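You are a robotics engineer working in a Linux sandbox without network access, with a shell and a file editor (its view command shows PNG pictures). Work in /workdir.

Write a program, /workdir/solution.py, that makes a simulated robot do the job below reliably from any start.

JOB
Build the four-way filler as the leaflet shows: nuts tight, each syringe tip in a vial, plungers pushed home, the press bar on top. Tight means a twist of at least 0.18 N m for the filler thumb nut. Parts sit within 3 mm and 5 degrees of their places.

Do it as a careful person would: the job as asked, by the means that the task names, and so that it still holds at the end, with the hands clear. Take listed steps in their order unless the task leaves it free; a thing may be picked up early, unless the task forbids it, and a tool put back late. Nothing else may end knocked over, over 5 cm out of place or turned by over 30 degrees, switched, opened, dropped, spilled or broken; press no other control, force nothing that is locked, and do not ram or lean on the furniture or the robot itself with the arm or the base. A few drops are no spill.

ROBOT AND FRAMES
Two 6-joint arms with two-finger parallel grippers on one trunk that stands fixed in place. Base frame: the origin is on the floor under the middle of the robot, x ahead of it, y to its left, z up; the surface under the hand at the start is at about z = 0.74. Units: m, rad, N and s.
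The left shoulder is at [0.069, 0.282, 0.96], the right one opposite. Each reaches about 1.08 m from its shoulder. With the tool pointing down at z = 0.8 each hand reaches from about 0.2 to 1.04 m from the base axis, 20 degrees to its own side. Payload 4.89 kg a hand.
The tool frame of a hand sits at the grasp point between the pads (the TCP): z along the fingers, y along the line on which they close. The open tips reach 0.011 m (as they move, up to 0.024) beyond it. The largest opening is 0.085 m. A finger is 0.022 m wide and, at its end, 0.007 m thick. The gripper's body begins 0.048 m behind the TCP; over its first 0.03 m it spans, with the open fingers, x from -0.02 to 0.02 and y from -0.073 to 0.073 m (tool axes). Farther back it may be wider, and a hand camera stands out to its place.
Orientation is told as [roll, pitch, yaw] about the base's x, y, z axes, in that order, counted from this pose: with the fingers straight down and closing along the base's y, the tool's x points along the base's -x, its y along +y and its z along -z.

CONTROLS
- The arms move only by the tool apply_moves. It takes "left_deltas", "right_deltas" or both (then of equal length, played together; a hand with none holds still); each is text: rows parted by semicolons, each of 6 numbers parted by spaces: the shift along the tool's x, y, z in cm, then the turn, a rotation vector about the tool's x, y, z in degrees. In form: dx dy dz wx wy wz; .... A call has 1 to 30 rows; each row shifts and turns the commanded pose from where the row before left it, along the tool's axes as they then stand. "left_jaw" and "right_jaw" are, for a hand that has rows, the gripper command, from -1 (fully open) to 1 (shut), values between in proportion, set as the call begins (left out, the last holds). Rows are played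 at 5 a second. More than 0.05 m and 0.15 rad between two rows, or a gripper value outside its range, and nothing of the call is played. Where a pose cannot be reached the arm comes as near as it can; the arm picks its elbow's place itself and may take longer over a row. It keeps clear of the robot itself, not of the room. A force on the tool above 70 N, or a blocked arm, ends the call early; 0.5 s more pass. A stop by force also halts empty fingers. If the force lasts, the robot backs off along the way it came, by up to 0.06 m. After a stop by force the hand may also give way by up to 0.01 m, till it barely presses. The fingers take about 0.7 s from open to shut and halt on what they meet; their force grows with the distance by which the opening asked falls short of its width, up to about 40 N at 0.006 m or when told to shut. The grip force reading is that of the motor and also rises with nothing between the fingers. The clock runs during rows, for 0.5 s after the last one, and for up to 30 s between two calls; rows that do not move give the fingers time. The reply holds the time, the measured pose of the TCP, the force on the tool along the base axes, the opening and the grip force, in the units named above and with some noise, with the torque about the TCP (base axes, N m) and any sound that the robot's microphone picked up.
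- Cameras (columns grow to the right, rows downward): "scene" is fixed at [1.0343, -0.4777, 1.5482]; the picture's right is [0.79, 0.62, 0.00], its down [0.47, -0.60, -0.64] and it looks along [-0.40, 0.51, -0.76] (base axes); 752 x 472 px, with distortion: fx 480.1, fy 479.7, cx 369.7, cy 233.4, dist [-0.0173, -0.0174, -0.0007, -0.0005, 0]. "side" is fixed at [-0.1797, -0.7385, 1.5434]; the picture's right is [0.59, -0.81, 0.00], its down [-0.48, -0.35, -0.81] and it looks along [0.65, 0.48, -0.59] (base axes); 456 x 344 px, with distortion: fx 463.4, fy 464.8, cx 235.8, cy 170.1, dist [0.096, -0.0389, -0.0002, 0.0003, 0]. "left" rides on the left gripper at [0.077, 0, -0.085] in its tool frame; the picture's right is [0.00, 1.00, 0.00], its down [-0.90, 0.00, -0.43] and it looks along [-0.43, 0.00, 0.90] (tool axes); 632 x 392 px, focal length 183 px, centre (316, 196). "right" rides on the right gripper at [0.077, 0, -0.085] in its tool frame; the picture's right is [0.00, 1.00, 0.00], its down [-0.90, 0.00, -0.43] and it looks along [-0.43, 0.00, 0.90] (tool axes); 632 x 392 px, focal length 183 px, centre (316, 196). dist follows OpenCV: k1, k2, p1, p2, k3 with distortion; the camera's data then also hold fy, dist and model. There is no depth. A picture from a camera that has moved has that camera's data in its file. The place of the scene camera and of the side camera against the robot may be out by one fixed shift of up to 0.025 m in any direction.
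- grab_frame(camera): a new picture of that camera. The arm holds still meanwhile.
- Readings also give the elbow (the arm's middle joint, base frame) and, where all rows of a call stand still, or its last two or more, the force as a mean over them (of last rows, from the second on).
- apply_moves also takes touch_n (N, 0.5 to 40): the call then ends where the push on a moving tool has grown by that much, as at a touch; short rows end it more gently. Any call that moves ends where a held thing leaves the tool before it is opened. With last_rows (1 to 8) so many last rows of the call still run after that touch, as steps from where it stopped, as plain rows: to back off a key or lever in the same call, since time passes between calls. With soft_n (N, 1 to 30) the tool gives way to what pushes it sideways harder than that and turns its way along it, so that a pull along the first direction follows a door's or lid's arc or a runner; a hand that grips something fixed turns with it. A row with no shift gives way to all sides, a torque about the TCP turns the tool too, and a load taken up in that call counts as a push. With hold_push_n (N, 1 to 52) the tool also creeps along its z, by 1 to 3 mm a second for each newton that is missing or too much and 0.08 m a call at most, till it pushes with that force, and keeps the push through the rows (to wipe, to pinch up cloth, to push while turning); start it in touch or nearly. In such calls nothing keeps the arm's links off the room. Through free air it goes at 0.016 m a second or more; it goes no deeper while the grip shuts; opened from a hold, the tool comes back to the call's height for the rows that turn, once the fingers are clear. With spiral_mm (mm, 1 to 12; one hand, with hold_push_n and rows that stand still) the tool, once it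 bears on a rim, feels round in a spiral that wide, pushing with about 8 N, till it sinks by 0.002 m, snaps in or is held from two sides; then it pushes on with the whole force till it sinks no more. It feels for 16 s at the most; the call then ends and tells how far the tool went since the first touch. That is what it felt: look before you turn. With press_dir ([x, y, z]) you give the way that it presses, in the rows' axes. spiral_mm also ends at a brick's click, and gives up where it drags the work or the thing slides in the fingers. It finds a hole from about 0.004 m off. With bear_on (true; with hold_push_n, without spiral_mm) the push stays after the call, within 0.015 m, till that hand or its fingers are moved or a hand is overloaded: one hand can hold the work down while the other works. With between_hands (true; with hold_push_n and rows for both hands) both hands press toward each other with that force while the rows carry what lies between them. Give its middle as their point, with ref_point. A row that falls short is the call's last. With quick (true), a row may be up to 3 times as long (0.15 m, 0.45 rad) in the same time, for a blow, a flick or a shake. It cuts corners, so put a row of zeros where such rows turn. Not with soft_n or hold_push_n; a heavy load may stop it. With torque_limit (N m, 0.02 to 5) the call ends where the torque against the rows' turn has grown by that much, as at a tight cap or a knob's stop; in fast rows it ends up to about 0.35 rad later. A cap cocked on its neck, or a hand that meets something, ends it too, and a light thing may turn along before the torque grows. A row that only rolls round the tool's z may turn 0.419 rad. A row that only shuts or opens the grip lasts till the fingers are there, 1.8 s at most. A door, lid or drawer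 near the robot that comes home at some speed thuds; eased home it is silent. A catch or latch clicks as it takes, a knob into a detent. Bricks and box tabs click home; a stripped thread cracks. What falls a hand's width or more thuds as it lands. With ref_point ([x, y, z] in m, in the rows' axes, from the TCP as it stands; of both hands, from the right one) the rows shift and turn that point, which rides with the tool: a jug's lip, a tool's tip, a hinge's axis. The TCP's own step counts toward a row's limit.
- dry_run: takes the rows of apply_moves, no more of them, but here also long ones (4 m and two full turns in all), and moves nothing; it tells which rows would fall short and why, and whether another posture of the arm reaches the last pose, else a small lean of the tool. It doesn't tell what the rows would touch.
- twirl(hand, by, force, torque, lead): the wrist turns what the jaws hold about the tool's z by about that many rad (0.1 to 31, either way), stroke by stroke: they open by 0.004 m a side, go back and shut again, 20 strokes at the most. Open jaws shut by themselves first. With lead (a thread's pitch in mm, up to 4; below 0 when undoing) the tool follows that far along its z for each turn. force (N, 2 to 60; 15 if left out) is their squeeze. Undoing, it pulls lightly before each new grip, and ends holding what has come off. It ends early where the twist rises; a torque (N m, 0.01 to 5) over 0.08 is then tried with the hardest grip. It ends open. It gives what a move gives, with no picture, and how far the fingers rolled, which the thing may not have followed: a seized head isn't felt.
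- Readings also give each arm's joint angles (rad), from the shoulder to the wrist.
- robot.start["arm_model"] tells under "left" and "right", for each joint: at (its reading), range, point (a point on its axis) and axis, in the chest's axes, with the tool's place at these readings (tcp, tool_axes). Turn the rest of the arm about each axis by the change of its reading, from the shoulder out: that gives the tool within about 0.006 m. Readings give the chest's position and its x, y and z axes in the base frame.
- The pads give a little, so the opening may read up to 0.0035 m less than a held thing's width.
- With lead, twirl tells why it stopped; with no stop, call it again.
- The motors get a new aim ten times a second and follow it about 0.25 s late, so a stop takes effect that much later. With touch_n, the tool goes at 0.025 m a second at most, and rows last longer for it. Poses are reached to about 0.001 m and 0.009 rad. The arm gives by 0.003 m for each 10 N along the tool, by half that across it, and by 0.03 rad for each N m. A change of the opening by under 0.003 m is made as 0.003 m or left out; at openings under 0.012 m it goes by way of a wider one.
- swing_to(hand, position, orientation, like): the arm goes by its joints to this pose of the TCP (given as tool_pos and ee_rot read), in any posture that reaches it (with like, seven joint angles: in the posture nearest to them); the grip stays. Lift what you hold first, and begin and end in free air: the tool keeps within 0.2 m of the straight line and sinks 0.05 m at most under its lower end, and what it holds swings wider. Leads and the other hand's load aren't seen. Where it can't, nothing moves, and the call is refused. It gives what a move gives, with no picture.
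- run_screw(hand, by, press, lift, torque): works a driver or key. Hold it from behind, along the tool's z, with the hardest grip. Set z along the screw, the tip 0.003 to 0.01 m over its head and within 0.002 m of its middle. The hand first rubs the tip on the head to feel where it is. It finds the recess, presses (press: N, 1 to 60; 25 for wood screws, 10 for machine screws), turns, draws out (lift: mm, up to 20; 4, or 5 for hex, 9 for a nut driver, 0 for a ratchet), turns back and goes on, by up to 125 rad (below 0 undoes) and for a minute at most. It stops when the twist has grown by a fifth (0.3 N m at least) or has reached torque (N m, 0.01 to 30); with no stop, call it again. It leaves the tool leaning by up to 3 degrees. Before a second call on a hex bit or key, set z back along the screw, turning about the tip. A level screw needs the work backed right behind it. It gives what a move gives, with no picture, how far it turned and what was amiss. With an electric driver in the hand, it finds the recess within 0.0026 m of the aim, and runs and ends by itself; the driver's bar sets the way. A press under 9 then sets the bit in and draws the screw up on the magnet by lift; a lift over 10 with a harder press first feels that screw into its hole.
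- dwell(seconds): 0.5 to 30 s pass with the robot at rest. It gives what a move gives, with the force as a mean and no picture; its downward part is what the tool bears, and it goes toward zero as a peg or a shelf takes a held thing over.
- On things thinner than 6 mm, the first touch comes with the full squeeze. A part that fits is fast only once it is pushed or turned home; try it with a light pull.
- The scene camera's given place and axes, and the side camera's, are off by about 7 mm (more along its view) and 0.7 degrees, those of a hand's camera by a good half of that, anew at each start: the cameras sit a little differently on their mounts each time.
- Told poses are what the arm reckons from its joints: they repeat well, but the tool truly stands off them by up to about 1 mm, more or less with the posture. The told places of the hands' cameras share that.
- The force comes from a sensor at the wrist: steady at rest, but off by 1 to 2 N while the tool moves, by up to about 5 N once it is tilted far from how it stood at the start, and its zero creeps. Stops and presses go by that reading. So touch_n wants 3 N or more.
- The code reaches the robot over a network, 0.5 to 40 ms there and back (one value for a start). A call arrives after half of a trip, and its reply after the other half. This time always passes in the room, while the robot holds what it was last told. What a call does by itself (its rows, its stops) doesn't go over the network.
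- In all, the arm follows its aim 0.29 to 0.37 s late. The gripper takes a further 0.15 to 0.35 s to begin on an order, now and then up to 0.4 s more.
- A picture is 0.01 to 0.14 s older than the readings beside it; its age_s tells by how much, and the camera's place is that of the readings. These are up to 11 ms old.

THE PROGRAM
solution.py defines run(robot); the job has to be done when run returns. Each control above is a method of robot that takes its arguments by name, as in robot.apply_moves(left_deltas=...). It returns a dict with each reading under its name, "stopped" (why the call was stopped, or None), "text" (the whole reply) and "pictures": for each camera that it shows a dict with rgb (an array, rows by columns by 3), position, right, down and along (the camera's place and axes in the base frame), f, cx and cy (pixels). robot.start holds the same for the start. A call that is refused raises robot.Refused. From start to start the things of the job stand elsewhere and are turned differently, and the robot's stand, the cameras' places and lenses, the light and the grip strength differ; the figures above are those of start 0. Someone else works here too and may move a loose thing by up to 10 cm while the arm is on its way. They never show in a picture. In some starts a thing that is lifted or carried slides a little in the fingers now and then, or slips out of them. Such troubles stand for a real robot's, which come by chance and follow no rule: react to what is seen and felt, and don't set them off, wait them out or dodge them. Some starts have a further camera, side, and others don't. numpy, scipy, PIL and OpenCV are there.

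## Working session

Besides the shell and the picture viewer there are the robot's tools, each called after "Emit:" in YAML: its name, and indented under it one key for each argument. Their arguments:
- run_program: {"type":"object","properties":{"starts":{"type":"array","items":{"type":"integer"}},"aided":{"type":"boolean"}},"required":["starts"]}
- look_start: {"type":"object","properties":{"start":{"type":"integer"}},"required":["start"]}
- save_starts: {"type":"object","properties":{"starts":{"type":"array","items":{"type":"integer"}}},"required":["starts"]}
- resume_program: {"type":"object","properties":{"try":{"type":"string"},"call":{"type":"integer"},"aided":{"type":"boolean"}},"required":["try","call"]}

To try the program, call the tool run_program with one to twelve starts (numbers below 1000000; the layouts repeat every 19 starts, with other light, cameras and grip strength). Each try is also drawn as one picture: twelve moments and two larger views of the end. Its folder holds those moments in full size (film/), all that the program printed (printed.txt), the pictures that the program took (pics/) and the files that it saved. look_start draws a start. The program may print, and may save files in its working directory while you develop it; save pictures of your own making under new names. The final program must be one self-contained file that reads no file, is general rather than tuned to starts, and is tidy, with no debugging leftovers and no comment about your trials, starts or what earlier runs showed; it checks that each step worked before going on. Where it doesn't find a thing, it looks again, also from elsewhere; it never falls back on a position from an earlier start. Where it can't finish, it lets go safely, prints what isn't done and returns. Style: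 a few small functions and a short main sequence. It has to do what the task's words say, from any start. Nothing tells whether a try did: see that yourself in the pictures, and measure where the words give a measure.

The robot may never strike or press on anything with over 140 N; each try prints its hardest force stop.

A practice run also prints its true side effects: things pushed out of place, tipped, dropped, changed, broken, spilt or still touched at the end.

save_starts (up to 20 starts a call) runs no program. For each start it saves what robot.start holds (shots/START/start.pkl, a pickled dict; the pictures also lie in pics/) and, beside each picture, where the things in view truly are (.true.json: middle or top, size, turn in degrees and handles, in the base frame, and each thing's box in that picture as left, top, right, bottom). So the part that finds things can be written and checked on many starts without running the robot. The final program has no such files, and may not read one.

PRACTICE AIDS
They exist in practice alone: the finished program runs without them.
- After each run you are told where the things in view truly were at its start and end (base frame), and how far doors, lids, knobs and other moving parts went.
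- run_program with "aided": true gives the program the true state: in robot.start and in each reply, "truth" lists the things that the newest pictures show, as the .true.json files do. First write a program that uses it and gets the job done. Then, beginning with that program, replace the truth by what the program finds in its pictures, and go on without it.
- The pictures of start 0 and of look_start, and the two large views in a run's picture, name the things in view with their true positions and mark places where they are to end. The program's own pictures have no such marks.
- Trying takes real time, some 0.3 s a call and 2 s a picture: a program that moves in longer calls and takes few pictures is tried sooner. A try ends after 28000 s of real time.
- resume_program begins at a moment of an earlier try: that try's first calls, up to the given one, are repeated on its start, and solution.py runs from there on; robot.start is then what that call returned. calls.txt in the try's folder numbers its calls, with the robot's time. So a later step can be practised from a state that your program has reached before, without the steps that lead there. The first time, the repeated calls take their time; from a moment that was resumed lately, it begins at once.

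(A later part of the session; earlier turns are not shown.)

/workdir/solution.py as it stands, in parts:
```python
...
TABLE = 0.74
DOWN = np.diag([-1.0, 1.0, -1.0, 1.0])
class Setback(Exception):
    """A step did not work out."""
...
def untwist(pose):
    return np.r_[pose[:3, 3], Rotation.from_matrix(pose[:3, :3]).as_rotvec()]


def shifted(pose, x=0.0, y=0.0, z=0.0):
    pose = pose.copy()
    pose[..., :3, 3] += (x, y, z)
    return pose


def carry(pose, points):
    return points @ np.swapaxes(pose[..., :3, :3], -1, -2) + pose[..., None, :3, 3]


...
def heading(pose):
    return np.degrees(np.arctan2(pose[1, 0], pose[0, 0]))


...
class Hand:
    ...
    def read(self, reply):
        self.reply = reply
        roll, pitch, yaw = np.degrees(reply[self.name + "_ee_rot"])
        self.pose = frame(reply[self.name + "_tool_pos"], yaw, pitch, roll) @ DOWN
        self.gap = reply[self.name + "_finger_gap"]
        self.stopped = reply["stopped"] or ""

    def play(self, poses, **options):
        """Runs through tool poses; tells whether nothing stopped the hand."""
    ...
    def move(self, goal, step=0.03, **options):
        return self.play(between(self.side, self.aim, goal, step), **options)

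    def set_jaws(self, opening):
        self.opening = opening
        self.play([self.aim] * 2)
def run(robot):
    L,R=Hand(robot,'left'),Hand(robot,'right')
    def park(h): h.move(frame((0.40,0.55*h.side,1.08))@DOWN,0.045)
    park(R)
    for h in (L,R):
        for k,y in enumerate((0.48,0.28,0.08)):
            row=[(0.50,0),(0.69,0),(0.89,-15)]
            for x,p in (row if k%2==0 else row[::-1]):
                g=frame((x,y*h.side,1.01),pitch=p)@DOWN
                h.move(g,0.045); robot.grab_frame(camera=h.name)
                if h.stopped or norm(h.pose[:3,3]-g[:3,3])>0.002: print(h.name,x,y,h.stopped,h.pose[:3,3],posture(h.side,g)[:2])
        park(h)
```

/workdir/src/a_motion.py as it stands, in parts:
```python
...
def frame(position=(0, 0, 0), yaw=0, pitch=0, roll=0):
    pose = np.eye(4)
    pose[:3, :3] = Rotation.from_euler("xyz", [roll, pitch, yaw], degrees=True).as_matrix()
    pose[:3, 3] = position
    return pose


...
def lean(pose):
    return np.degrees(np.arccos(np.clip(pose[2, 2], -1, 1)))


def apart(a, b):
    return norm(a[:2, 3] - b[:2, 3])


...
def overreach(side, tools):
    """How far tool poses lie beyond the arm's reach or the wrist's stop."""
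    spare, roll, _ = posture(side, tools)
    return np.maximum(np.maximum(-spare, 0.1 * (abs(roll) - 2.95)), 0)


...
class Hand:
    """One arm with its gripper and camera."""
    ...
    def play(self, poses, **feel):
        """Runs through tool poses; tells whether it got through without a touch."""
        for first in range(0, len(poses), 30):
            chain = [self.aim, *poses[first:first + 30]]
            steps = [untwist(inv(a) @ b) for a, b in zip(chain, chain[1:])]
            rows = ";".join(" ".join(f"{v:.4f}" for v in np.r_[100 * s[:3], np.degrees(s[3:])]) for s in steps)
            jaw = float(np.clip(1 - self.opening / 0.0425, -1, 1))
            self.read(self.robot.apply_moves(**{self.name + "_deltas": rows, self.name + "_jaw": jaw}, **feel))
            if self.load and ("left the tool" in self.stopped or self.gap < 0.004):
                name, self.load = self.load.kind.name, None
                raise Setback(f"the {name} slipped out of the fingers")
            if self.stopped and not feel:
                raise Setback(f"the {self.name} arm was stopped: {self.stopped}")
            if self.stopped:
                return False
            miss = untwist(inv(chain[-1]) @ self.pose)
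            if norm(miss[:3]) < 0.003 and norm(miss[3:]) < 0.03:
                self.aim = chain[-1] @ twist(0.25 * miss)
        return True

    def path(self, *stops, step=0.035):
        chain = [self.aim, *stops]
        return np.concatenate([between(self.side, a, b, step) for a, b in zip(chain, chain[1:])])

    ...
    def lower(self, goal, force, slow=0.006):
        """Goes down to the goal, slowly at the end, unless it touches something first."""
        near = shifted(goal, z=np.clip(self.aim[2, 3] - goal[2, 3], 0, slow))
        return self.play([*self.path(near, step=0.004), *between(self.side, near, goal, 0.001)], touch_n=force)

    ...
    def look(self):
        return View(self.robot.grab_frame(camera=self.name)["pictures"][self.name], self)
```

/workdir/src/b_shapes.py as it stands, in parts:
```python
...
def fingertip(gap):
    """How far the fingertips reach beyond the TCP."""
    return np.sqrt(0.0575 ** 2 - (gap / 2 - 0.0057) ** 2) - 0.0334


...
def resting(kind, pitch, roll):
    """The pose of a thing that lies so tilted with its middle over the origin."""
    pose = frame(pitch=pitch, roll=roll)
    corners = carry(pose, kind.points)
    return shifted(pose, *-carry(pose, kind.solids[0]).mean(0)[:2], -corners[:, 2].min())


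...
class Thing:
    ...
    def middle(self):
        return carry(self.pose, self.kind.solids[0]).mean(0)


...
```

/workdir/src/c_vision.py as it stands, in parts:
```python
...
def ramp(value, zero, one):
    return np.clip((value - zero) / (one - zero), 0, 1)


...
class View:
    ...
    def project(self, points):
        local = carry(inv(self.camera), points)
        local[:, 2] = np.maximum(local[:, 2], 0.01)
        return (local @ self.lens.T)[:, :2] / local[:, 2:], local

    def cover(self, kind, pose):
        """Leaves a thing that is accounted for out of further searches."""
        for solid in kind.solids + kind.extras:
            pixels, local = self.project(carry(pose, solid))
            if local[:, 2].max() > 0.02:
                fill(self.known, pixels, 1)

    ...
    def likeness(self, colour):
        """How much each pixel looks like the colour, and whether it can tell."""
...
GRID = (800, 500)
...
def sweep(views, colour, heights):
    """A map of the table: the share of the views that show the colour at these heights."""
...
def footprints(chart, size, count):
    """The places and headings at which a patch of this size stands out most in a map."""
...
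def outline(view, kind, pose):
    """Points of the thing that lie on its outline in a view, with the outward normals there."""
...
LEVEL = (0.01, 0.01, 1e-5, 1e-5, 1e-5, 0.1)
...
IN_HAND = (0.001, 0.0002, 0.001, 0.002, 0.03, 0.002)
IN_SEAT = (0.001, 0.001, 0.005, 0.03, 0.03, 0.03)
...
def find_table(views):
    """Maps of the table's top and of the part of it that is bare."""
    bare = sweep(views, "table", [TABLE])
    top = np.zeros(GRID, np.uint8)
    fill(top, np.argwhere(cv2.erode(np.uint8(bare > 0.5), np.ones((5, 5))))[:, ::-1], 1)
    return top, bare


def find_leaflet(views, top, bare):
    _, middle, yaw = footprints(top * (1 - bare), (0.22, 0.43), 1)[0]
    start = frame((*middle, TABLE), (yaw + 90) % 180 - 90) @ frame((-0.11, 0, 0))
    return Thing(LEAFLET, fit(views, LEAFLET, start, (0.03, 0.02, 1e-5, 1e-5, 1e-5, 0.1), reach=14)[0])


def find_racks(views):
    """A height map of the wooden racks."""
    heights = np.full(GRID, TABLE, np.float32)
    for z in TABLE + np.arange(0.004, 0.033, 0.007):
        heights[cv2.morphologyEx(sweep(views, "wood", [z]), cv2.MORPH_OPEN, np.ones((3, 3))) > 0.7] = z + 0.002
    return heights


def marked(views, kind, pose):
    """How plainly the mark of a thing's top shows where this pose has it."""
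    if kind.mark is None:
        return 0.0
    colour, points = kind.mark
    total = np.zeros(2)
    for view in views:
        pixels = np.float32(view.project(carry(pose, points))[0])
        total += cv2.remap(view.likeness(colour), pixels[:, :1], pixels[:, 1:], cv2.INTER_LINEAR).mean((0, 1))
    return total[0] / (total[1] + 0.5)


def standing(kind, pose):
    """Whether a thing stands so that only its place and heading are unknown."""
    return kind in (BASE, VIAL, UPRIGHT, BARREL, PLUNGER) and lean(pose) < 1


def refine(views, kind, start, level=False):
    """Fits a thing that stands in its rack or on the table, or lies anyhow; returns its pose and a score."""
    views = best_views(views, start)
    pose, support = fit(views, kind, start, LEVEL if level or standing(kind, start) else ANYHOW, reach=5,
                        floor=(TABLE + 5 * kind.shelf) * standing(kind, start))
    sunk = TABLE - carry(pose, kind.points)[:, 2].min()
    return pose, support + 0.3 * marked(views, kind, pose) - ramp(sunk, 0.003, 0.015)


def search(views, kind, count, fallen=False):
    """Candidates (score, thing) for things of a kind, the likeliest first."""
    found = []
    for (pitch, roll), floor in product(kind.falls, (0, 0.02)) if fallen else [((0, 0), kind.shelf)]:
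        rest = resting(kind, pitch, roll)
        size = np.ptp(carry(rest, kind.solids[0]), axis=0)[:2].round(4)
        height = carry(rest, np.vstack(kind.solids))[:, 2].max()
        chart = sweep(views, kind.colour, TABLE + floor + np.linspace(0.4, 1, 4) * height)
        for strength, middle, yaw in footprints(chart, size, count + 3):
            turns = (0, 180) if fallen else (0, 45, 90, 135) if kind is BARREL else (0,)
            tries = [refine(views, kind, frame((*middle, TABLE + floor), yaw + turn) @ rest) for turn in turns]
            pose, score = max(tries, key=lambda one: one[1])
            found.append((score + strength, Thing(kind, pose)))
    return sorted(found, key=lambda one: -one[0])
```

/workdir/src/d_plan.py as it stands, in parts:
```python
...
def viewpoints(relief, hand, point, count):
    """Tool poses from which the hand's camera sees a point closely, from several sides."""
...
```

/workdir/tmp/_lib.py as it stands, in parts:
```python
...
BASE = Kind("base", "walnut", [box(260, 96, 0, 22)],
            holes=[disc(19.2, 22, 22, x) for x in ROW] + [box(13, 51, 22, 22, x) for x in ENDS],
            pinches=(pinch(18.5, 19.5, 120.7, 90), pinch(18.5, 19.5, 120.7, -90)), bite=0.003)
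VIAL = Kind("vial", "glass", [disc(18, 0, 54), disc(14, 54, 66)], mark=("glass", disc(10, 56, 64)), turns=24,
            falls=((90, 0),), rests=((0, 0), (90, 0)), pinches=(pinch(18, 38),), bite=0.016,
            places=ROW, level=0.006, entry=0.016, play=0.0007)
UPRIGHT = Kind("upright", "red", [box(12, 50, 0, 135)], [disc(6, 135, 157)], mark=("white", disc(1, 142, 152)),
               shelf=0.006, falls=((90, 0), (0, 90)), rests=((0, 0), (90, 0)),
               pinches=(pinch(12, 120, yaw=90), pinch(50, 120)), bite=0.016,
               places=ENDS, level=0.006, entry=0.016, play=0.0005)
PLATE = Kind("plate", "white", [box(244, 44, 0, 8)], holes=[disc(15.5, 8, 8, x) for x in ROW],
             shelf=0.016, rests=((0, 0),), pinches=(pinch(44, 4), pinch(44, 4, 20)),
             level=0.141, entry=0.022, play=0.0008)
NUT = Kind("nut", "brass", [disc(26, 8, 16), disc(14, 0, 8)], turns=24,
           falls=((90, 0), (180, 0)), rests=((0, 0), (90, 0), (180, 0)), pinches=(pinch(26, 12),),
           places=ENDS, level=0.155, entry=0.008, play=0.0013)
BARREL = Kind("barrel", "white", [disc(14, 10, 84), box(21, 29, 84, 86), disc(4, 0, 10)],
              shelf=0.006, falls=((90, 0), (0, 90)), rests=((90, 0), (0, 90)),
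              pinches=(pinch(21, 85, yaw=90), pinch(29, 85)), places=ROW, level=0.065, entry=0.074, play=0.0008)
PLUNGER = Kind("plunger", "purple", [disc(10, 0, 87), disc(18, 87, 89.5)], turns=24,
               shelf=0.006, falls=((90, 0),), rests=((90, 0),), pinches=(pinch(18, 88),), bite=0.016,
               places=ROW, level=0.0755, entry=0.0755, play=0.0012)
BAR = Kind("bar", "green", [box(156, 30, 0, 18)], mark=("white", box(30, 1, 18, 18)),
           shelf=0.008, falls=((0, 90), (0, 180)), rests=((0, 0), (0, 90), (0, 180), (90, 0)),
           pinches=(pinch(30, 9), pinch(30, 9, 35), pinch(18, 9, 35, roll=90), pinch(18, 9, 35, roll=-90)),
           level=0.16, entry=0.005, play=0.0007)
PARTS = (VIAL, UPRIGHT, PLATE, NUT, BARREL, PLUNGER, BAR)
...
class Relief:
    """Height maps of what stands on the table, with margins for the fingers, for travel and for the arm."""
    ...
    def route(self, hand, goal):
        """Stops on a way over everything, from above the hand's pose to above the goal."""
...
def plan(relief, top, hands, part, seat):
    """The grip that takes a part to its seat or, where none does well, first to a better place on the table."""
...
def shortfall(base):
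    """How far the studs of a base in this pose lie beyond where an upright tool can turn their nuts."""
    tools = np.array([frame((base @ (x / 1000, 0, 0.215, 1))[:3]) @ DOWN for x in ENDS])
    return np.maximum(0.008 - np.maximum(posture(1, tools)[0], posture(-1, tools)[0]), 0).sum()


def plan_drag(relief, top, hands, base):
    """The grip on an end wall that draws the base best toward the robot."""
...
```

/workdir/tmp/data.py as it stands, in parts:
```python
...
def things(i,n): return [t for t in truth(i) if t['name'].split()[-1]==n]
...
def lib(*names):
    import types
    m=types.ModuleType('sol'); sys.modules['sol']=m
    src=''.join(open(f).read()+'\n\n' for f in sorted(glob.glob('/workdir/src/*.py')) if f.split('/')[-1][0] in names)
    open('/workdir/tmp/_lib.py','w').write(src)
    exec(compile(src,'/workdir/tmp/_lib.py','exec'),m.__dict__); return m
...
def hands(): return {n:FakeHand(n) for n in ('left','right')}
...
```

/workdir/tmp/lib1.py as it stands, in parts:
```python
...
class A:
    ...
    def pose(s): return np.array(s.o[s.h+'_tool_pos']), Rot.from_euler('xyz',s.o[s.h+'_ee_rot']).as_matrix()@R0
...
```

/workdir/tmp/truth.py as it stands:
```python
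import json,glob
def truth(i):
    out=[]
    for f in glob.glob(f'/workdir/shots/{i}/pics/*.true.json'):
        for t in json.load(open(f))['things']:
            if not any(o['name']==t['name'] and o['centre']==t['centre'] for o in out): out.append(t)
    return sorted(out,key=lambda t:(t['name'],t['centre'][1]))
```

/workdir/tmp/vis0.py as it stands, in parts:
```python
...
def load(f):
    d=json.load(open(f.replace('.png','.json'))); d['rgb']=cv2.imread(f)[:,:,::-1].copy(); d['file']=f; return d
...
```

```bash
cd /workdir; cat > tmp/t5.py <<'E'
# offline planning of the whole job on surveyed layouts
import sys,time,pickle; sys.path.insert(0,'tmp')
from data import *
m=lib('a','b','c','d'); cv2.setNumThreads(1)
K={k.name:k for k in (m.LEAFLET,m.BASE,*m.PARTS)}
class R:
    start={f'{n}_{k}':v for n,s in(('left',1),('right',-1)) for k,v in dict(ee_rot=[0,0,0],tool_pos=[.4,.55*s,1.08],finger_gap=.085).items()}|{'stopped':None}
def one(i):
    T,racks,top=pickle.load(open(f'tmp/w{i}.pkl','rb')); T=[m.Thing(K[n],p) for n,p in T]
    tv=things(i,'vial'); 
    if i in(8,10): T=[t for t in T if t.kind is not m.VIAL]+[m.Thing(m.VIAL,m.frame((*t['centre'][:2],.74))) for t in tv]
    for t in T:
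        if t.kind is m.NUT and not(i==8 and 60<m.lean(t.pose)<120): t.pose=m.frame((*t.middle[:2],.74))
    H=[m.Hand(R,'left'),m.Hand(R,'right')]; base=T[1]; o=f'{i} '; t0=time.time()
    def rel(w): return m.Relief([t for t in T if t is not w],racks)
    def go(h,g,w):
        st=rel(w).route(h,g); p=h.path(*st); ov=m.overreach(h.side,p).max(); h.aim=g
        return f'!{ov*1000:.0f}' if ov>0 else ''
    try:
        while m.shortfall(base.pose)>0:
            g=m.plan_drag(rel(base),top,H,base.pose); base.pose=g.goal
            o+=f'drag{g.hand.name[0]}{m.apart(g.start@g.tool,g.goal@g.tool)*1000:.0f}t{180-m.lean(g.start@g.tool):.0f} '
        for k in m.PARTS:
            o+='|'+k.name[:3]+' '
            for x in k.places:
                seat=m.frame((x/1000,0,k.level)); 
                part=min((t for t in T if t.kind is k and t.seat is None),key=lambda t:m.apart(t.pose,base.pose@seat))
                for _ in range(4):
                    g=m.plan(rel(part),top,H,part,base.pose@seat); h=g.hand
                    h.gap=h.opening=g.width+.012
                    a=go(h,g.start@g.tool,None); h.load=part; h.hold=np.linalg.inv(g.tool); h.gap=g.width
                    b=go(h,g.goal@g.tool,part); h.load=None; part.pose=g.goal
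                    t1,t2=180-m.lean(g.start@g.tool),180-m.lean(g.goal@g.tool)
                    o+=h.name[0]+(f'{t1:.0f}' if t1>5 else '')+(f'/{t2:.0f}' if abs(t2-t1)>14 else '')+a+b+(f's{g.short*1000:.0f}' if g.short>0 and k is not m.BARREL else '')+(' ' if g.seated else '>')
                    if g.seated: part.seat=seat; break
    except m.Setback as e: o+=' FAIL '+str(e)
    return o+f' {time.time()-t0:.0f}s'
from multiprocessing import Pool
with Pool(2) as p:
    for o in p.imap(one,[int(a) for a in sys.argv[1:]] or range(19)): print(o,flush=True)
E
timeout 570 python3 tmp/t5.py
```

```text
0 |via l l l15 l |upr r r |pla r15 |nut r l |bar l l l l |plu ls4 ls4 ls4 ls4 |bar l  10s
1 dragl34t0 |via r15 r l15 l |upr r r |pla r |nut r l!7 |bar r30 l30 l15 l15 |plu r15s6 r15s6 l15s6 l15s6 |bar r  8s
2 |via l l l l |upr r r |pla r |nut r l |bar l l l l |plu rs4 ls4 ls4 ls4 |bar r45>l45  13s
3 |via l l l l |upr r r |pla r |nut r l |bar l l l l |plu ls4 ls4 ls4 ls4 |bar r7  11s
4 |via l l15 l l |upr r r |pla r |nut l r |bar l l l l |plu ls4 ls4 ls4 ls4 |bar r7  9s
5 dragr36t15 |via l l l30s2 l15 |upr r r |pla r |nut r r15>r |bar l15 l15 l15 l15 |plu ls4 ls4 l15s6 l30s8 |bar r  10s
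6 dragl73t15 |via l l l l |upr r r15 |pla r |nut l l |bar l l l l |plu ls4 ls4 ls4 ls4 |bar r  9s
7 |via l l l l |upr r r |pla r |nut r l |bar l15 l l l |plu rs4 ls4 ls4 ls4 |bar r  9s
8 dragl73t15 dragr36t0 |via l r l15 l15!3 |upr r15 r |pla r15 |nut l40!13>l r |bar l15 l15 l30 l30 |plu l15s6 r15s6 l30s8 r30s8 |bar l60/30>r45  14s
9 |via l l l l |upr r r |pla r |nut l l |bar l l l l |plu ls4 ls4 ls4 ls4 |bar l5  10s
10 |via r r l30 l |upr r r |pla r |nut r r |bar l30 l15 l15 l15 |plu r15s6 r15s6 l15s6 l15s6 |bar r12  8s
11 |via l l l30 l |upr r r |pla r |nut r r |bar l l l l |plu ls4 ls4 ls4 ls4 |bar r10  9s
12 dragl95t15 dragl20t0 |via r r l l |upr r r15 |pla r |nut r15>r r>l |bar l30 l15 l15 l15 |plu r15s6 l15s6 l15s6 l15s6 |bar r15  12s
13 |via r r r30 r15 |upr r r |pla r |nut r r |bar r r15 r15 r30 |plu rs4 rs4 rs4 rs4 |bar r  9s
14 |via r r l l |upr r r |pla r |nut r l |bar r15 l15 l15 l |plu rs4 rs4 rs4 rs4 |bar r  9s
15 |via l l l l |upr r r |pla r |nut r l |bar l15 l l l |plu rs4 ls4 ls4 ls4 |bar l  9s
16 |via l l l l |upr r r |pla r!3 |nut l l |bar l l l l |plu ls4 ls4 ls4 ls4 |bar r  9s
17 |via l l l l |upr r r |pla r |nut l r |bar l l l l |plu ls4 ls4 ls4 ls4 |bar r13  11s
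18 |via r l l l |upr r r |pla r |nut r r |bar l l l l |plu ls4 ls4 ls4 ls4 |bar r  11s
```

```bash
cd /workdir; python3 - <<'E'
s=open('src/c_vision.py').read()
a=s.index("def marked("); b=s.index("def standing(")
s=s[:a]+'''def showing(views, colour, pixels):
    """How much the views show a colour at these pixels of each."""
    total = np.zeros(2)
    for view, some in zip(views, map(np.float32, pixels)):
        if len(some):
            total += cv2.remap(view.likeness(colour), some[:, :1], some[:, 1:], cv2.INTER_LINEAR).mean((0, 1))
    return total[0] / (total[1] + 0.15 * len(views))


def plainness(views, kind, pose):
    """How plainly a thing's colour fills its outline and the mark of its top shows."""
    rims = [outline(view, kind, pose)[1:3] for view in views]
    inside, outside = (showing(views, kind.colour, [pixels + out * normals for normals, pixels in rims]) for out in (-2, 4))
    if kind.mark is None:
        return inside - outside
    colour, points = kind.mark
    return inside - outside + 0.3 * showing(views, colour, [view.project(carry(pose, points))[0] for view in views])


'''+s[b:]
s=s.replace("return pose, support + 0.3 * marked(views, kind, pose) - ramp(sunk, 0.003, 0.015)","return support + plainness(views, kind, pose) - ramp(sunk, 0.003, 0.015), pose")
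s=s.replace("returns its pose and a score.","returns a score and its pose.")
a=s.index("def search(")
s=s[:a]+'''def search(views, kind, count, fallen):
    """Candidates (score, pose) for things of a kind."""
    found = []
    for (pitch, roll), floor in product(kind.falls, (0, 0.02)) if fallen else [((0, 0), kind.shelf)]:
        rest = resting(kind, pitch, roll)
        size = np.ptp(carry(rest, kind.solids[0]), axis=0)[:2].round(4)
        height = carry(rest, np.vstack(kind.solids))[:, 2].max()
        chart = sweep(views, kind.colour, TABLE + floor + np.linspace(0.4, 1, 4) * height)
        for _, middle, yaw in footprints(chart, size, count + 3):
            turns = (0, 180) if fallen else (0, 45, 90, 135) if kind is BARREL else (0,)
            found += [refine(views, kind, frame((*middle, TABLE + floor), yaw + turn) @ rest) for turn in turns]
    return found


def likeliest(kind, found, count):
    """The best of the candidates that are plain enough and do not overlap."""
    things = []
    for score, pose in sorted(found, key=lambda one: -one[0]):
        thing = Thing(kind, pose)
        if score > 0.6 and all(norm(thing.middle - other.middle) > 0.017 for other in things):
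            things.append(thing)
    return things[:count]
'''
open('src/c_vision.py','w').write(s)
E
cat > src/e_job.py <<'E'
# ------------------------------------------------------------------ the bench

class Bench:
    """What is known of the table, and the hands that work at it."""

    def __init__(self, robot):
        self.hands = [Hand(robot, "left"), Hand(robot, "right")]
        self.things, self.base = [], None
        self.racks = self.top = np.full(GRID, TABLE, np.float32)

    def relief(self, *without):
        gone = [*without, *(hand.load for hand in self.hands)]
        return Relief([thing for thing in self.things if thing not in gone], self.racks)

    def go(self, hand, goal):
        """Brings a hand over a pose, as low as is safe, once the other one is out of the way."""
        relief = self.relief()
        for other in self.hands:
            if other is not hand and apart(other.pose, other.home) > 0.02:
                other.move(*relief.route(other, other.home))
        hand.move(*relief.route(hand, goal))

    def look_around(self, point, count, hands):
        """Close views of a point, by the nearest of the hands."""
        hand = min(hands, key=lambda hand: abs(point[1] - 0.42 * hand.side) + 0.1 * (apart(hand.pose, hand.home) < 0.02))
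        hand.opening, views = 0.085, []
        for tool in viewpoints(self.relief(), hand, point, count):
            self.go(hand, tool)
            views.append(hand.look())
        return views

    def add(self, things, views):
        self.things += things
        for thing, view in product(things, views):
            view.cover(thing.kind, thing.pose)

    def scan(self):
        """Views of the whole table from above."""
        views = []
        for hand in self.hands:
            hand.opening = 0.085
            stations = [(x, y) for y, order in ((0.48, 1), (0.28, -1), (0.08, 1)) for x in (0.5, 0.69, 0.89)[::order]]
            for x, y in stations:
                self.go(hand, frame((x, y * hand.side, 1.035), pitch=-15 * (x > 0.8)) @ DOWN)
                views.append(hand.look())
        return views

    def survey(self):
        """Finds everything that is not mounted yet."""
        views = self.scan()
        self.top, bare = find_table(views)
        mounted, self.things = [thing for thing in self.things if thing.seat is not None], []
        self.add([find_leaflet(views, self.top, bare)], views)
        self.base = Thing(BASE, max(search(views, BASE, 0, False), key=lambda one: one[0])[1])
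        self.base.pose = fit(views, BASE, self.base.pose, LEVEL, hands=self.hands)[0]
        self.add([self.base, *mounted], views)
        for kind in (PLATE, BAR, UPRIGHT, PLUNGER, BARREL, NUT, VIAL):
            count = len(kind.places) - sum(thing.kind is kind for thing in mounted)
            if count:
                found = search(views, kind, count, False)
                if len(likeliest(kind, found, count)) < count:
                    found += search(views, kind, count, True)
                self.add(likeliest(kind, found, count), views)
        self.racks = find_racks(views)

    def calibrate(self):
        """Learns how each hand's camera sits, from close views of the base."""
        for hand in self.hands:
            views = self.look_around(self.base.middle, 5, [hand])
            self.base.pose, support = fit(views, BASE, self.base.pose, LEVEL, hands=[hand])

    def examine(self, part):
        """Finds how a part lies, from several sides."""
        views = self.look_around(part.middle, 3, self.hands)
        for thing, view in product(self.things, views):
            if thing is not part:
                view.cover(thing.kind, thing.pose)
        found = [refine(views, part.kind, part.pose)] + search(views, part.kind, -1, False) + search(views, part.kind, -1, True)
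        found = likeliest(part.kind, found, 1)
        if not found:
            raise Setback(f"the {part.kind.name} is not where it was")
        part.pose = found[0].pose

    def track_base(self, view):
        """Follows the base, and what is mounted on it, in a close view."""
        self.base.pose = fit([view], BASE, self.base.pose, LEVEL, reach=4)[0]
        for thing in self.things:
            if thing.seat is not None:
                thing.pose = self.base.pose @ thing.seat


# ------------------------------------------------------------------ handling

LATTICE = sorted((np.array([i + j / 2, j * 0.866]) for i, j in product(range(-5, 6), repeat=2)), key=norm)[:37]


def pick(bench, part, grip, leeway=0.012):
    """Takes hold of a part, after a last look at it."""
    hand = grip.hand
    hand.opening = grip.width + leeway
    bench.go(hand, grip.start @ grip.tool)
    score, pose = refine([hand.look()], part.kind, grip.start, level=True)
    if score < 0.5 or apart(pose, grip.start) > 0.012:
        raise Setback(f"the {part.kind.name} is not where it was")
    part.pose, tool = pose, pose @ grip.tool
    hand.move(shifted(tool, z=hand.aim[2, 3] - tool[2, 3]))
    hand.lower(tool, 5, slow=0.003)
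    if hand.pose[2, 3] > tool[2, 3] + 0.003:
        raise Setback(f"the fingers met something over the {part.kind.name}")
    hand.set_jaws(0)
    if not -0.004 < hand.gap - grip.width < 0.002:
        hand.set_jaws(grip.width + leeway)
        raise Setback(f"the fingers did not close on the {part.kind.name}")
    hand.load, hand.hold = part, inv(hand.pose) @ pose


def release(hand, leeway=0.008):
    part, hand.load = hand.load, None
    part.pose = hand.pose @ hand.hold
    hand.set_jaws(hand.gap + leeway)


def see_load(hand, view):
    """Finds how the part sits in the fingers."""
    pose, support = fit([view], hand.load.kind, hand.pose @ hand.hold, IN_HAND, hand.pose @ frame((0, 0, 0.015)), reach=4)
    hand.hold = inv(hand.pose) @ pose


def peck(hand, kind, tool):
    """Feels for the seat around the tool pose in which the part would be home."""
    for offset in LATTICE:
        rim = shifted(tool, *offset * kind.play, kind.entry)
        over = max(rim[2, 3] + 0.003, hand.aim[2, 3] + 0.002 * offset.any())
        hand.move(shifted(hand.aim, z=over - hand.aim[2, 3]), shifted(rim, z=over - rim[2, 3]))
        hand.lower(shifted(rim, z=-0.0045), 3, slow=0.008)
        if hand.pose[2, 3] < rim[2, 3] - 0.003:
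            return shifted(rim, z=-kind.entry)
    raise Setback(f"the {kind.name} did not go into its seat")


def insert(bench, part, grip, seat):
    hand, goal = grip.hand, inv(bench.base.pose) @ grip.goal
    bench.go(hand, grip.goal @ inv(hand.hold))
    view = hand.look()
    bench.track_base(view)
    see_load(hand, view)
    tool = peck(hand, part.kind, bench.base.pose @ goal @ inv(hand.hold))
    hand.lower(shifted(tool, z=grip.short), 5)
    release(hand)
    part.pose, part.seat = bench.base.pose @ seat, seat


def set_down(bench, grip):
    hand = grip.hand
    bench.go(hand, grip.goal @ inv(hand.hold))
    see_load(hand, hand.look())
    hand.lower(shifted(grip.goal @ inv(hand.hold), z=-0.003), 3, slow=0.008)
    release(hand)


def press(bench, hand, part, forces):
    """Pushes on a part with the shut fingertips till it is home."""
    top = part.pose[:3, 3] + (0, 0, part.kind.points[:, 2].max())
    tip = np.array([np.clip(-0.07 * hand.aim[2, 0], -0.011, 0.011), 0, fingertip(0)])
    tool = shifted(hand.aim, *(top - carry(hand.aim, tip[None])[0]))
    hand.move(shifted(hand.aim, z=tool[2, 3] + 0.012 - hand.aim[2, 3]))
    hand.set_jaws(0)
    hand.move(shifted(tool, z=0.012))
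    if hand.lower(shifted(tool, z=-0.003), 4, slow=0.015):
        raise Setback(f"the {part.kind.name} is not in its seat")
    for force in forces:
        hand.play([hand.aim] * 8, hold_push_n=force, press_dir=list(-hand.aim[2, :3]))
        if hand.pose[2, 3] < tool[2, 3] + 0.0006:
            break
    hand.move(shifted(hand.pose, z=0.02))
    hand.move(hand.aim)


def tighten(bench, hand, nut):
    tool = shifted(hand.aim, *(nut.pose[:2, 3] - hand.aim[:2, 3]))
    hand.move(tool)
    for _ in range(6):
        hand.read(hand.robot.twirl(hand=hand.name, by=31, force=15, torque=0.25, lead=1.0))
        hand.opening = hand.gap
        if "twist" in hand.stopped:
            nut.seat = shifted(nut.seat, z=-0.006)
            nut.pose = bench.base.pose @ nut.seat
            return
    raise Setback("the nut did not get tight")


def check(bench, hand, part):
    bench.go(hand, hand.aim)
    pose, support = fit([hand.look()], part.kind, part.pose, IN_SEAT)


def drag_base(bench):
    """Draws the base nearer where the arms could not turn the nuts on it."""
    for _ in range(6):
        if shortfall(bench.base.pose) < 0.003:
            return
        grip = plan_drag(bench.relief(bench.base), bench.top, bench.hands, bench.base.pose)
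        hand, facing = grip.hand, inv(grip.start) @ bench.base.pose
        pick(bench, bench.base, grip, leeway=0.005)
        hand.move(shifted(hand.aim, z=0.0005))
        hand.move(grip.goal @ inv(hand.hold), step=0.008)
        hand.play([hand.aim] * 4, soft_n=1)
        release(hand, leeway=0.005)
        bench.go(hand, hand.aim)
        bench.base.pose = refine(bench.look_around(bench.base.middle, 2, [hand]), BASE, bench.base.pose @ facing)[1]


def mount(bench, kind, place):
    seat = frame((place / 1000, 0, kind.level))
    for _ in range(6):
        try:
            loose = [thing for thing in bench.things if thing.kind is kind and thing.seat is None]
            if not loose:
                raise Setback(f"no {kind.name} is to be seen")
            part = min(loose, key=lambda thing: apart(thing.pose, bench.base.pose @ seat))
            if not standing(kind, part.pose):
                bench.examine(part)
            grip = plan(bench.relief(part), bench.top, bench.hands, part, bench.base.pose @ seat)
            pick(bench, part, grip)
            if not grip.seated:
                set_down(bench, grip)
                continue
            insert(bench, part, grip, seat)
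            if kind is NUT:
                tighten(bench, grip.hand, part)
            if kind is PLUNGER:
                press(bench, grip.hand, part, (20, 35, 50))
            check(bench, grip.hand, part)
            return
        except Setback as setback:
            print(setback)
            for hand in bench.hands:
                if hand.load:
                    raise
            bench.survey()
    raise Setback(f"the {kind.name} is not mounted")


def run(robot):
    bench = Bench(robot)
    try:
        bench.survey()
        bench.calibrate()
        drag_base(bench)
        for kind in PARTS:
            for place in kind.places:
                mount(bench, kind, place)
    except Setback as setback:
        print("Not done:", setback)
    for hand in bench.hands:
        bench.go(hand, hand.home)
E
cat > tmp/debug.py <<'E'


# ---- development logging
import pickle as _pk, sys as _sys, traceback as _tb, time as _tm
np.set_printoptions(suppress=True, linewidth=200, precision=1)
_D = dict(truth=[], n=0, views=[], fits=[], t=0, calls=0, depth=0)
_logf = open('log.txt', 'w')
def _log(*a): print(f"{_D['calls']:4d} {_D['t']:5.0f}", *a, file=_logf, flush=True)
def _mm(v): return np.array2string(np.asarray(v) * 1000, precision=1, suppress_small=True)
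_print = print
def print(*a, **k):
    if 'file' not in k: _log('PRINT', *a)
    _print(*a, **k)
def _true(kind, pose, truth=None):
    pts = kind.points; c = carry(pose, ((pts.min(0) + pts.max(0)) / 2)[None])[0]
    T = [t for t in (truth or _D['truth'] or []) if t['name'].split()[-1] == kind.name]
    if not T: return ''
    t = min(T, key=lambda t: norm(c - t['centre']))
    return f"err{_mm(c - t['centre'])} tilt {lean(pose):.1f}/{t['tilt']}" + (f" yaw {(heading(pose) - t['yaw'] + 90) % 180 - 90:.1f}" if kind.turns == 2 else '')
class _Robot:
    def __init__(s, r): s.r = r; s.start = r.start; s.Refused = r.Refused
    def __getattr__(s, n):
        def f(**k):
            _D['calls'] += 1
            o = getattr(s.r, n)(**k); _D['t'] = o.get('t', _D['t']); _D['last'] = o
            if 'truth' in o and n == 'grab_frame': _D['truth'] = o['truth']
            heard = [l for l in o['text'].split('\n') if 'heard' in l]
            if heard or n == 'twirl' or (o.get('stopped') and ('touch_n' not in k or 'left the' in o['stopped'])):
                _log('  *', n, (o.get('stopped') or '')[:110], *heard, *[l[:150] for l in o['text'].split('\n') if n == 'twirl' and 'roll' in l])
            return o
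        return f
_look = Hand.look
def _l(s):
    v = _look(s); v.no = len(_D['views'])
    _D['views'].append(dict(hand=s.name, pose=s.pose, gap=s.gap, eye=s.eye, truth=_D['truth'], call=_D['calls'], colour=s.table_colour)); return v
Hand.look = _l
_fit = fit
def fit(views, kind, start, spread, axes=None, reach=6, floor=0.0, hands=()):
    pose, sup = _fit(views, kind, start, spread, axes, reach, floor, hands)
    who = _sys._getframe(1).f_code.co_name; who = _sys._getframe(2).f_code.co_name if who == 'refine' else who
    if who not in ('search', '<listcomp>'):
        _D['fits'].append(dict(who=who, views=[v.no for v in views], kind=kind.name, start=start, spread=spread, axes=axes, reach=reach, floor=floor, pose=pose))
        mv = Thing(kind, pose).middle - Thing(kind, start).middle
        _log(f'  fit {who} {kind.name} v{views[-1].no} sup {sup:.2f} pl {plainness(views, kind, pose):.2f} moved{_mm(mv)}', _true(kind, pose), *[_mm(untwist(h.eye)) for h in hands])
    return pose, sup
def _wrap(name, after=None, before=None, owner=None):
    g = owner.__dict__[name] if owner else globals()[name]
    def f(*a, **k):
        if before: _log(name, before(*a, **k))
        r = g(*a, **k)
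        if after: _log(name, after(r, *a, **k))
        return r
    setattr(owner, name, f) if owner else globals().__setitem__(name, f)
_wrap('mount', before=lambda b, k, p: f'======== {k.name} {p}')
_gs = lambda g, *a: f'{g.hand.name} w{g.width*1000:.0f} tilt {180-lean(g.start@g.tool):.0f}/{180-lean(g.goal@g.tool):.0f} seated {g.seated} short {g.short*1000:.0f} from{_mm(g.start[:3,3])} lean {lean(g.start):.0f} to{_mm(g.goal[:3,3])}'
_wrap('plan', _gs); _wrap('plan_drag', _gs)
_wrap('pick', lambda r, b, p, g, **k: f'gap {g.hand.gap*1000:.1f} off{_mm(untwist(g.hand.hold @ g.tool)[:3])}')
_lower = Hand.lower
def _lo(s, goal, force, slow=0.006):
    r = _lower(s, goal, force, slow); _D.setdefault('low', []).append(f"{(s.pose[2,3]-goal[2,3])*1000:.1f}{'' if r else '!'}"); return r
Hand.lower = _lo
def _lows(): return ' '.join(_D.pop('low', []))
_peck = peck
def peck(hand, kind, tool):
    _lows()
    try: r = _peck(hand, kind, tool)
    finally: _log('  peck', _lows())
    _log('  in at', _mm(r[:2, 3] - tool[:2, 3]), 'tool axes', _mm((inv(tool) @ r)[:2, 3])); return r
_wrap('release', before=lambda h, **k: f"{_lows()} F{_D['last'].get(h.name+'_ft_force')} M{_D['last'].get(h.name+'_moment')}")
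_wrap('press', lambda r, *a: _lows())
_lik = likeliest
def likeliest(kind, found, count):
    r = _lik(kind, found, count); more = _lik(kind, found, count + 1)
    sc = lambda t: max(s for s, p in found if p is t.pose)
    _log('  found', kind.name, *[f'{sc(t):.2f}{_mm(t.middle).replace(" ",",").replace(",,",",")}L{lean(t.pose):.0f}' for t in more], _true(kind, r[0].pose) if count == 1 and r else ''); return r
_run = run
def run(robot):
    t0 = _tm.time()
    try: _run(_Robot(robot))
    except Exception: _log(_tb.format_exc()); _print(_tb.format_exc()[-600:])
    _log('END', f'{_tm.time()-t0:.0f}s real')
    _pk.dump((_D['views'], _D['fits']), open('dbg.pkl', 'wb'))
E
cat > build.sh <<'E'
#!/bin/bash
# build.sh [debug]
cd /workdir
python3 - "$@" <<'P'
import glob,sys
s='\n\n'.join(open(f).read() for f in sorted(glob.glob('src/*.py')))
if len(sys.argv)>1: s+=open('tmp/debug.py').read()
compile(s,'solution.py','exec'); open('solution.py','w').write(s); print(len(s.split('\n')),'lines')
P
E
chmod +x build.sh; ./build.sh debug
```

```text
1144 lines
```

Emit:
run_program:
  starts: [18,3,7]
  aided: true

```text
start 18: the program ran to its end; ended at 1274 s after 485 calls; force stops 0; side effects: sy plate on the floor; sy plunger3 is still touched; picture: runs/024_start18/film.png
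truly, at the start (base frame, m): filler base middle [0.702, -0.072, 0.751], turned -93.0 degrees; filler upright middle [0.82, -0.311, 0.824], turned -79.0 degrees; filler upright middle [0.833, -0.374, 0.824], turned -79.0 degrees; syringe plate middle [0.609, -0.361, 0.76], turned -70.0 degrees; glass vial middle [0.587, -0.017, 0.773], turned -140.0 degrees; syringe barrel middle [0.787, 0.354, 0.789], turned -101.0 degrees; glass vial middle [0.627, 0.372, 0.773], turned 161.0 degrees; syringe barrel middle [0.778, 0.307, 0.789], turned -101.0 degrees; glass vial middle [0.592, 0.022, 0.773], turned -165.0 degrees; syringe barrel middle [0.769, 0.26, 0.789], turned -101.0 degrees; glass vial middle [0.489, -0.191, 0.773], turned 160.0 degrees; syringe barrel middle [0.759, 0.213, 0.789], turned -101.0 degrees; press bar middle [0.544, -0.418, 0.765], turned 118.0 degrees; filler thumb nut middle [0.722, 0.116, 0.748], turned -7.0 degrees; filler thumb nut middle [0.475, 0.101, 0.748], turned 66.0 degrees; filler plunger middle [0.668, 0.314, 0.791], turned -84.0 degrees
truly, at the end (base frame, m): filler base middle [0.702, -0.072, 0.751], turned -93.0 degrees; filler upright middle [0.697, -0.177, 0.824], turned -92.0 degrees; filler upright middle [0.707, 0.032, 0.824], turned -93.0 degrees; syringe plate middle [0.354, -0.514, 0.004], turned 168.0 degrees; glass vial middle [0.699, -0.131, 0.779], turned 46.0 degrees; syringe barrel middle [0.705, -0.014, 0.846], turned -92.0 degrees; glass vial middle [0.705, -0.012, 0.779], turned 81.0 degrees; syringe barrel middle [0.703, -0.053, 0.846], turned -92.0 degrees; glass vial middle [0.701, -0.092, 0.779], turned -144.0 degrees; syringe barrel middle [0.702, -0.093, 0.846], turned -92.0 degrees; glass vial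 middle [0.703, -0.052, 0.779], turned -155.0 degrees; syringe barrel middle [0.701, -0.131, 0.846], turned -96.0 degrees; press bar middle [0.545, -0.418, 0.765], turned 118.0 degrees; filler thumb nut middle [0.697, -0.177, 0.897], turned -40.0 degrees; filler thumb nut middle [0.707, 0.032, 0.897], turned -138.0 degrees; filler plunger middle [0.668, 0.314, 0.791], turned -84.0 degrees
the plunger is not in its seat
the plunger did not go into its seat
Not done: the plunger did not go into its seat

start 3: the program ran to its end; ended at 637 s after 322 calls; force stops 0; side effects: sy plate is still touched; picture: runs/024_start3/film.png
truly, at the start (base frame, m): filler base middle [0.658, -0.118, 0.751], turned 85.0 degrees; filler upright middle [0.705, -0.39, 0.824], turned -93.0 degrees; filler upright middle [0.702, -0.454, 0.824], turned -93.0 degrees; syringe plate middle [0.594, -0.422, 0.76], turned -100.0 degrees; glass vial middle [0.516, 0.319, 0.773], turned 101.0 degrees; syringe barrel middle [0.706, 0.28, 0.789], turned -84.0 degrees; glass vial middle [0.559, 0.059, 0.773], turned -147.0 degrees; syringe barrel middle [0.711, 0.232, 0.789], turned -84.0 degrees; glass vial middle [0.757, 0.072, 0.773], turned 96.0 degrees; syringe barrel middle [0.716, 0.184, 0.789], turned -84.0 degrees; glass vial middle [0.476, -0.061, 0.773], turned -55.0 degrees; syringe barrel middle [0.722, 0.137, 0.789], turned -84.0 degrees; press bar middle [0.447, -0.433, 0.749], turned -117.0 degrees; filler thumb nut middle [0.538, 0.0, 0.748], turned 73.0 degrees; filler thumb nut middle [0.482, -0.283, 0.748], turned 167.0 degrees; filler plunger middle [0.634, 0.307, 0.791], turned -95.0 degrees
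truly, at the end (base frame, m): filler base middle [0.658, -0.118, 0.751], turned 85.0 degrees; filler upright middle [0.649, -0.223, 0.824], turned -95.0 degrees; filler upright middle [0.668, -0.014, 0.824], turned -95.0 degrees; syringe plate middle [0.4, -0.55, 1.066], turned 180.0 degrees; glass vial middle [0.663, -0.059, 0.779], turned -100.0 degrees; syringe barrel middle [0.706, 0.28, 0.789], turned -84.0 degrees; glass vial middle [0.656, -0.138, 0.779], turned -91.0 degrees; syringe barrel middle [0.711, 0.232, 0.789], turned -84.0 degrees; glass vial middle [0.66, -0.098, 0.779], turned -86.0 degrees; syringe barrel middle [0.716, 0.184, 0.789], turned -84.0 degrees; glass vial middle [0.653, -0.178, 0.779], turned 103.0 degrees; syringe barrel middle [0.722, 0.137, 0.789], turned -84.0 degrees; press bar middle [0.447, -0.433, 0.749], turned -117.0 degrees; filler thumb nut middle [0.538, 0.0, 0.748], turned 73.0 degrees; filler thumb nut middle [0.482, -0.283, 0.748], turned 167.0 degrees; filler plunger middle [0.634, 0.307, 0.791], turned -95.0 degrees
the plate did not go into its seat
Not done: the plate did not go into its seat

start 7: the program ran to its end; ended at 1401 s after 491 calls; force stops 0; side effects: none; picture: runs/024_start7/film.png
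truly, at the start (base frame, m): filler base middle [0.764, -0.061, 0.751], turned -86.0 degrees; filler upright middle [0.805, -0.311, 0.824], turned -86.0 degrees; filler upright middle [0.809, -0.375, 0.824], turned -86.0 degrees; syringe plate middle [0.675, -0.361, 0.76], turned -70.0 degrees; glass vial middle [0.895, 0.357, 0.773], turned -166.0 degrees; syringe barrel middle [0.756, 0.337, 0.789], turned -76.0 degrees; glass vial middle [0.603, 0.016, 0.773], turned 72.0 degrees; syringe barrel middle [0.768, 0.29, 0.789], turned -76.0 degrees; glass vial middle [0.775, 0.138, 0.773], turned -50.0 degrees; syringe barrel middle [0.779, 0.244, 0.789], turned -76.0 degrees; glass vial middle [0.617, 0.083, 0.773], turned 14.0 degrees; syringe barrel middle [0.791, 0.197, 0.789], turned -76.0 degrees; press bar middle [0.588, -0.359, 0.765], turned -85.0 degrees; filler thumb nut middle [0.495, -0.178, 0.748], turned 120.0 degrees; filler thumb nut middle [0.849, -0.229, 0.748], turned 127.0 degrees; filler plunger middle [0.683, 0.347, 0.791], turned -91.0 degrees
truly, at the end (base frame, m): filler base middle [0.764, -0.061, 0.751], turned -86.0 degrees; filler upright middle [0.772, -0.166, 0.824], turned -86.0 degrees; filler upright middle [0.756, 0.044, 0.824], turned -86.0 degrees; syringe plate middle [0.764, -0.062, 0.885], turned -85.0 degrees; glass vial middle [0.76, -0.001, 0.779], turned 22.0 degrees; syringe barrel middle [0.759, -0.002, 0.848], turned -85.0 degrees; glass vial middle [0.768, -0.121, 0.779], turned 167.0 degrees; syringe barrel middle [0.763, -0.041, 0.848], turned -80.0 degrees; glass vial middle [0.765, -0.081, 0.779], turned -166.0 degrees; syringe barrel middle [0.766, -0.082, 0.848], turned -85.0 degrees; glass vial middle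 [0.763, -0.041, 0.779], turned 123.0 degrees; syringe barrel middle [0.769, -0.121, 0.848], turned -85.0 degrees; press bar middle [0.764, -0.061, 0.909], turned -85.0 degrees; filler thumb nut middle [0.756, 0.044, 0.897], turned 90.0 degrees; filler thumb nut middle [0.772, -0.166, 0.897], turned -17.0 degrees; filler plunger middle [0.759, -0.002, 0.86], turned -130.0 degrees
```

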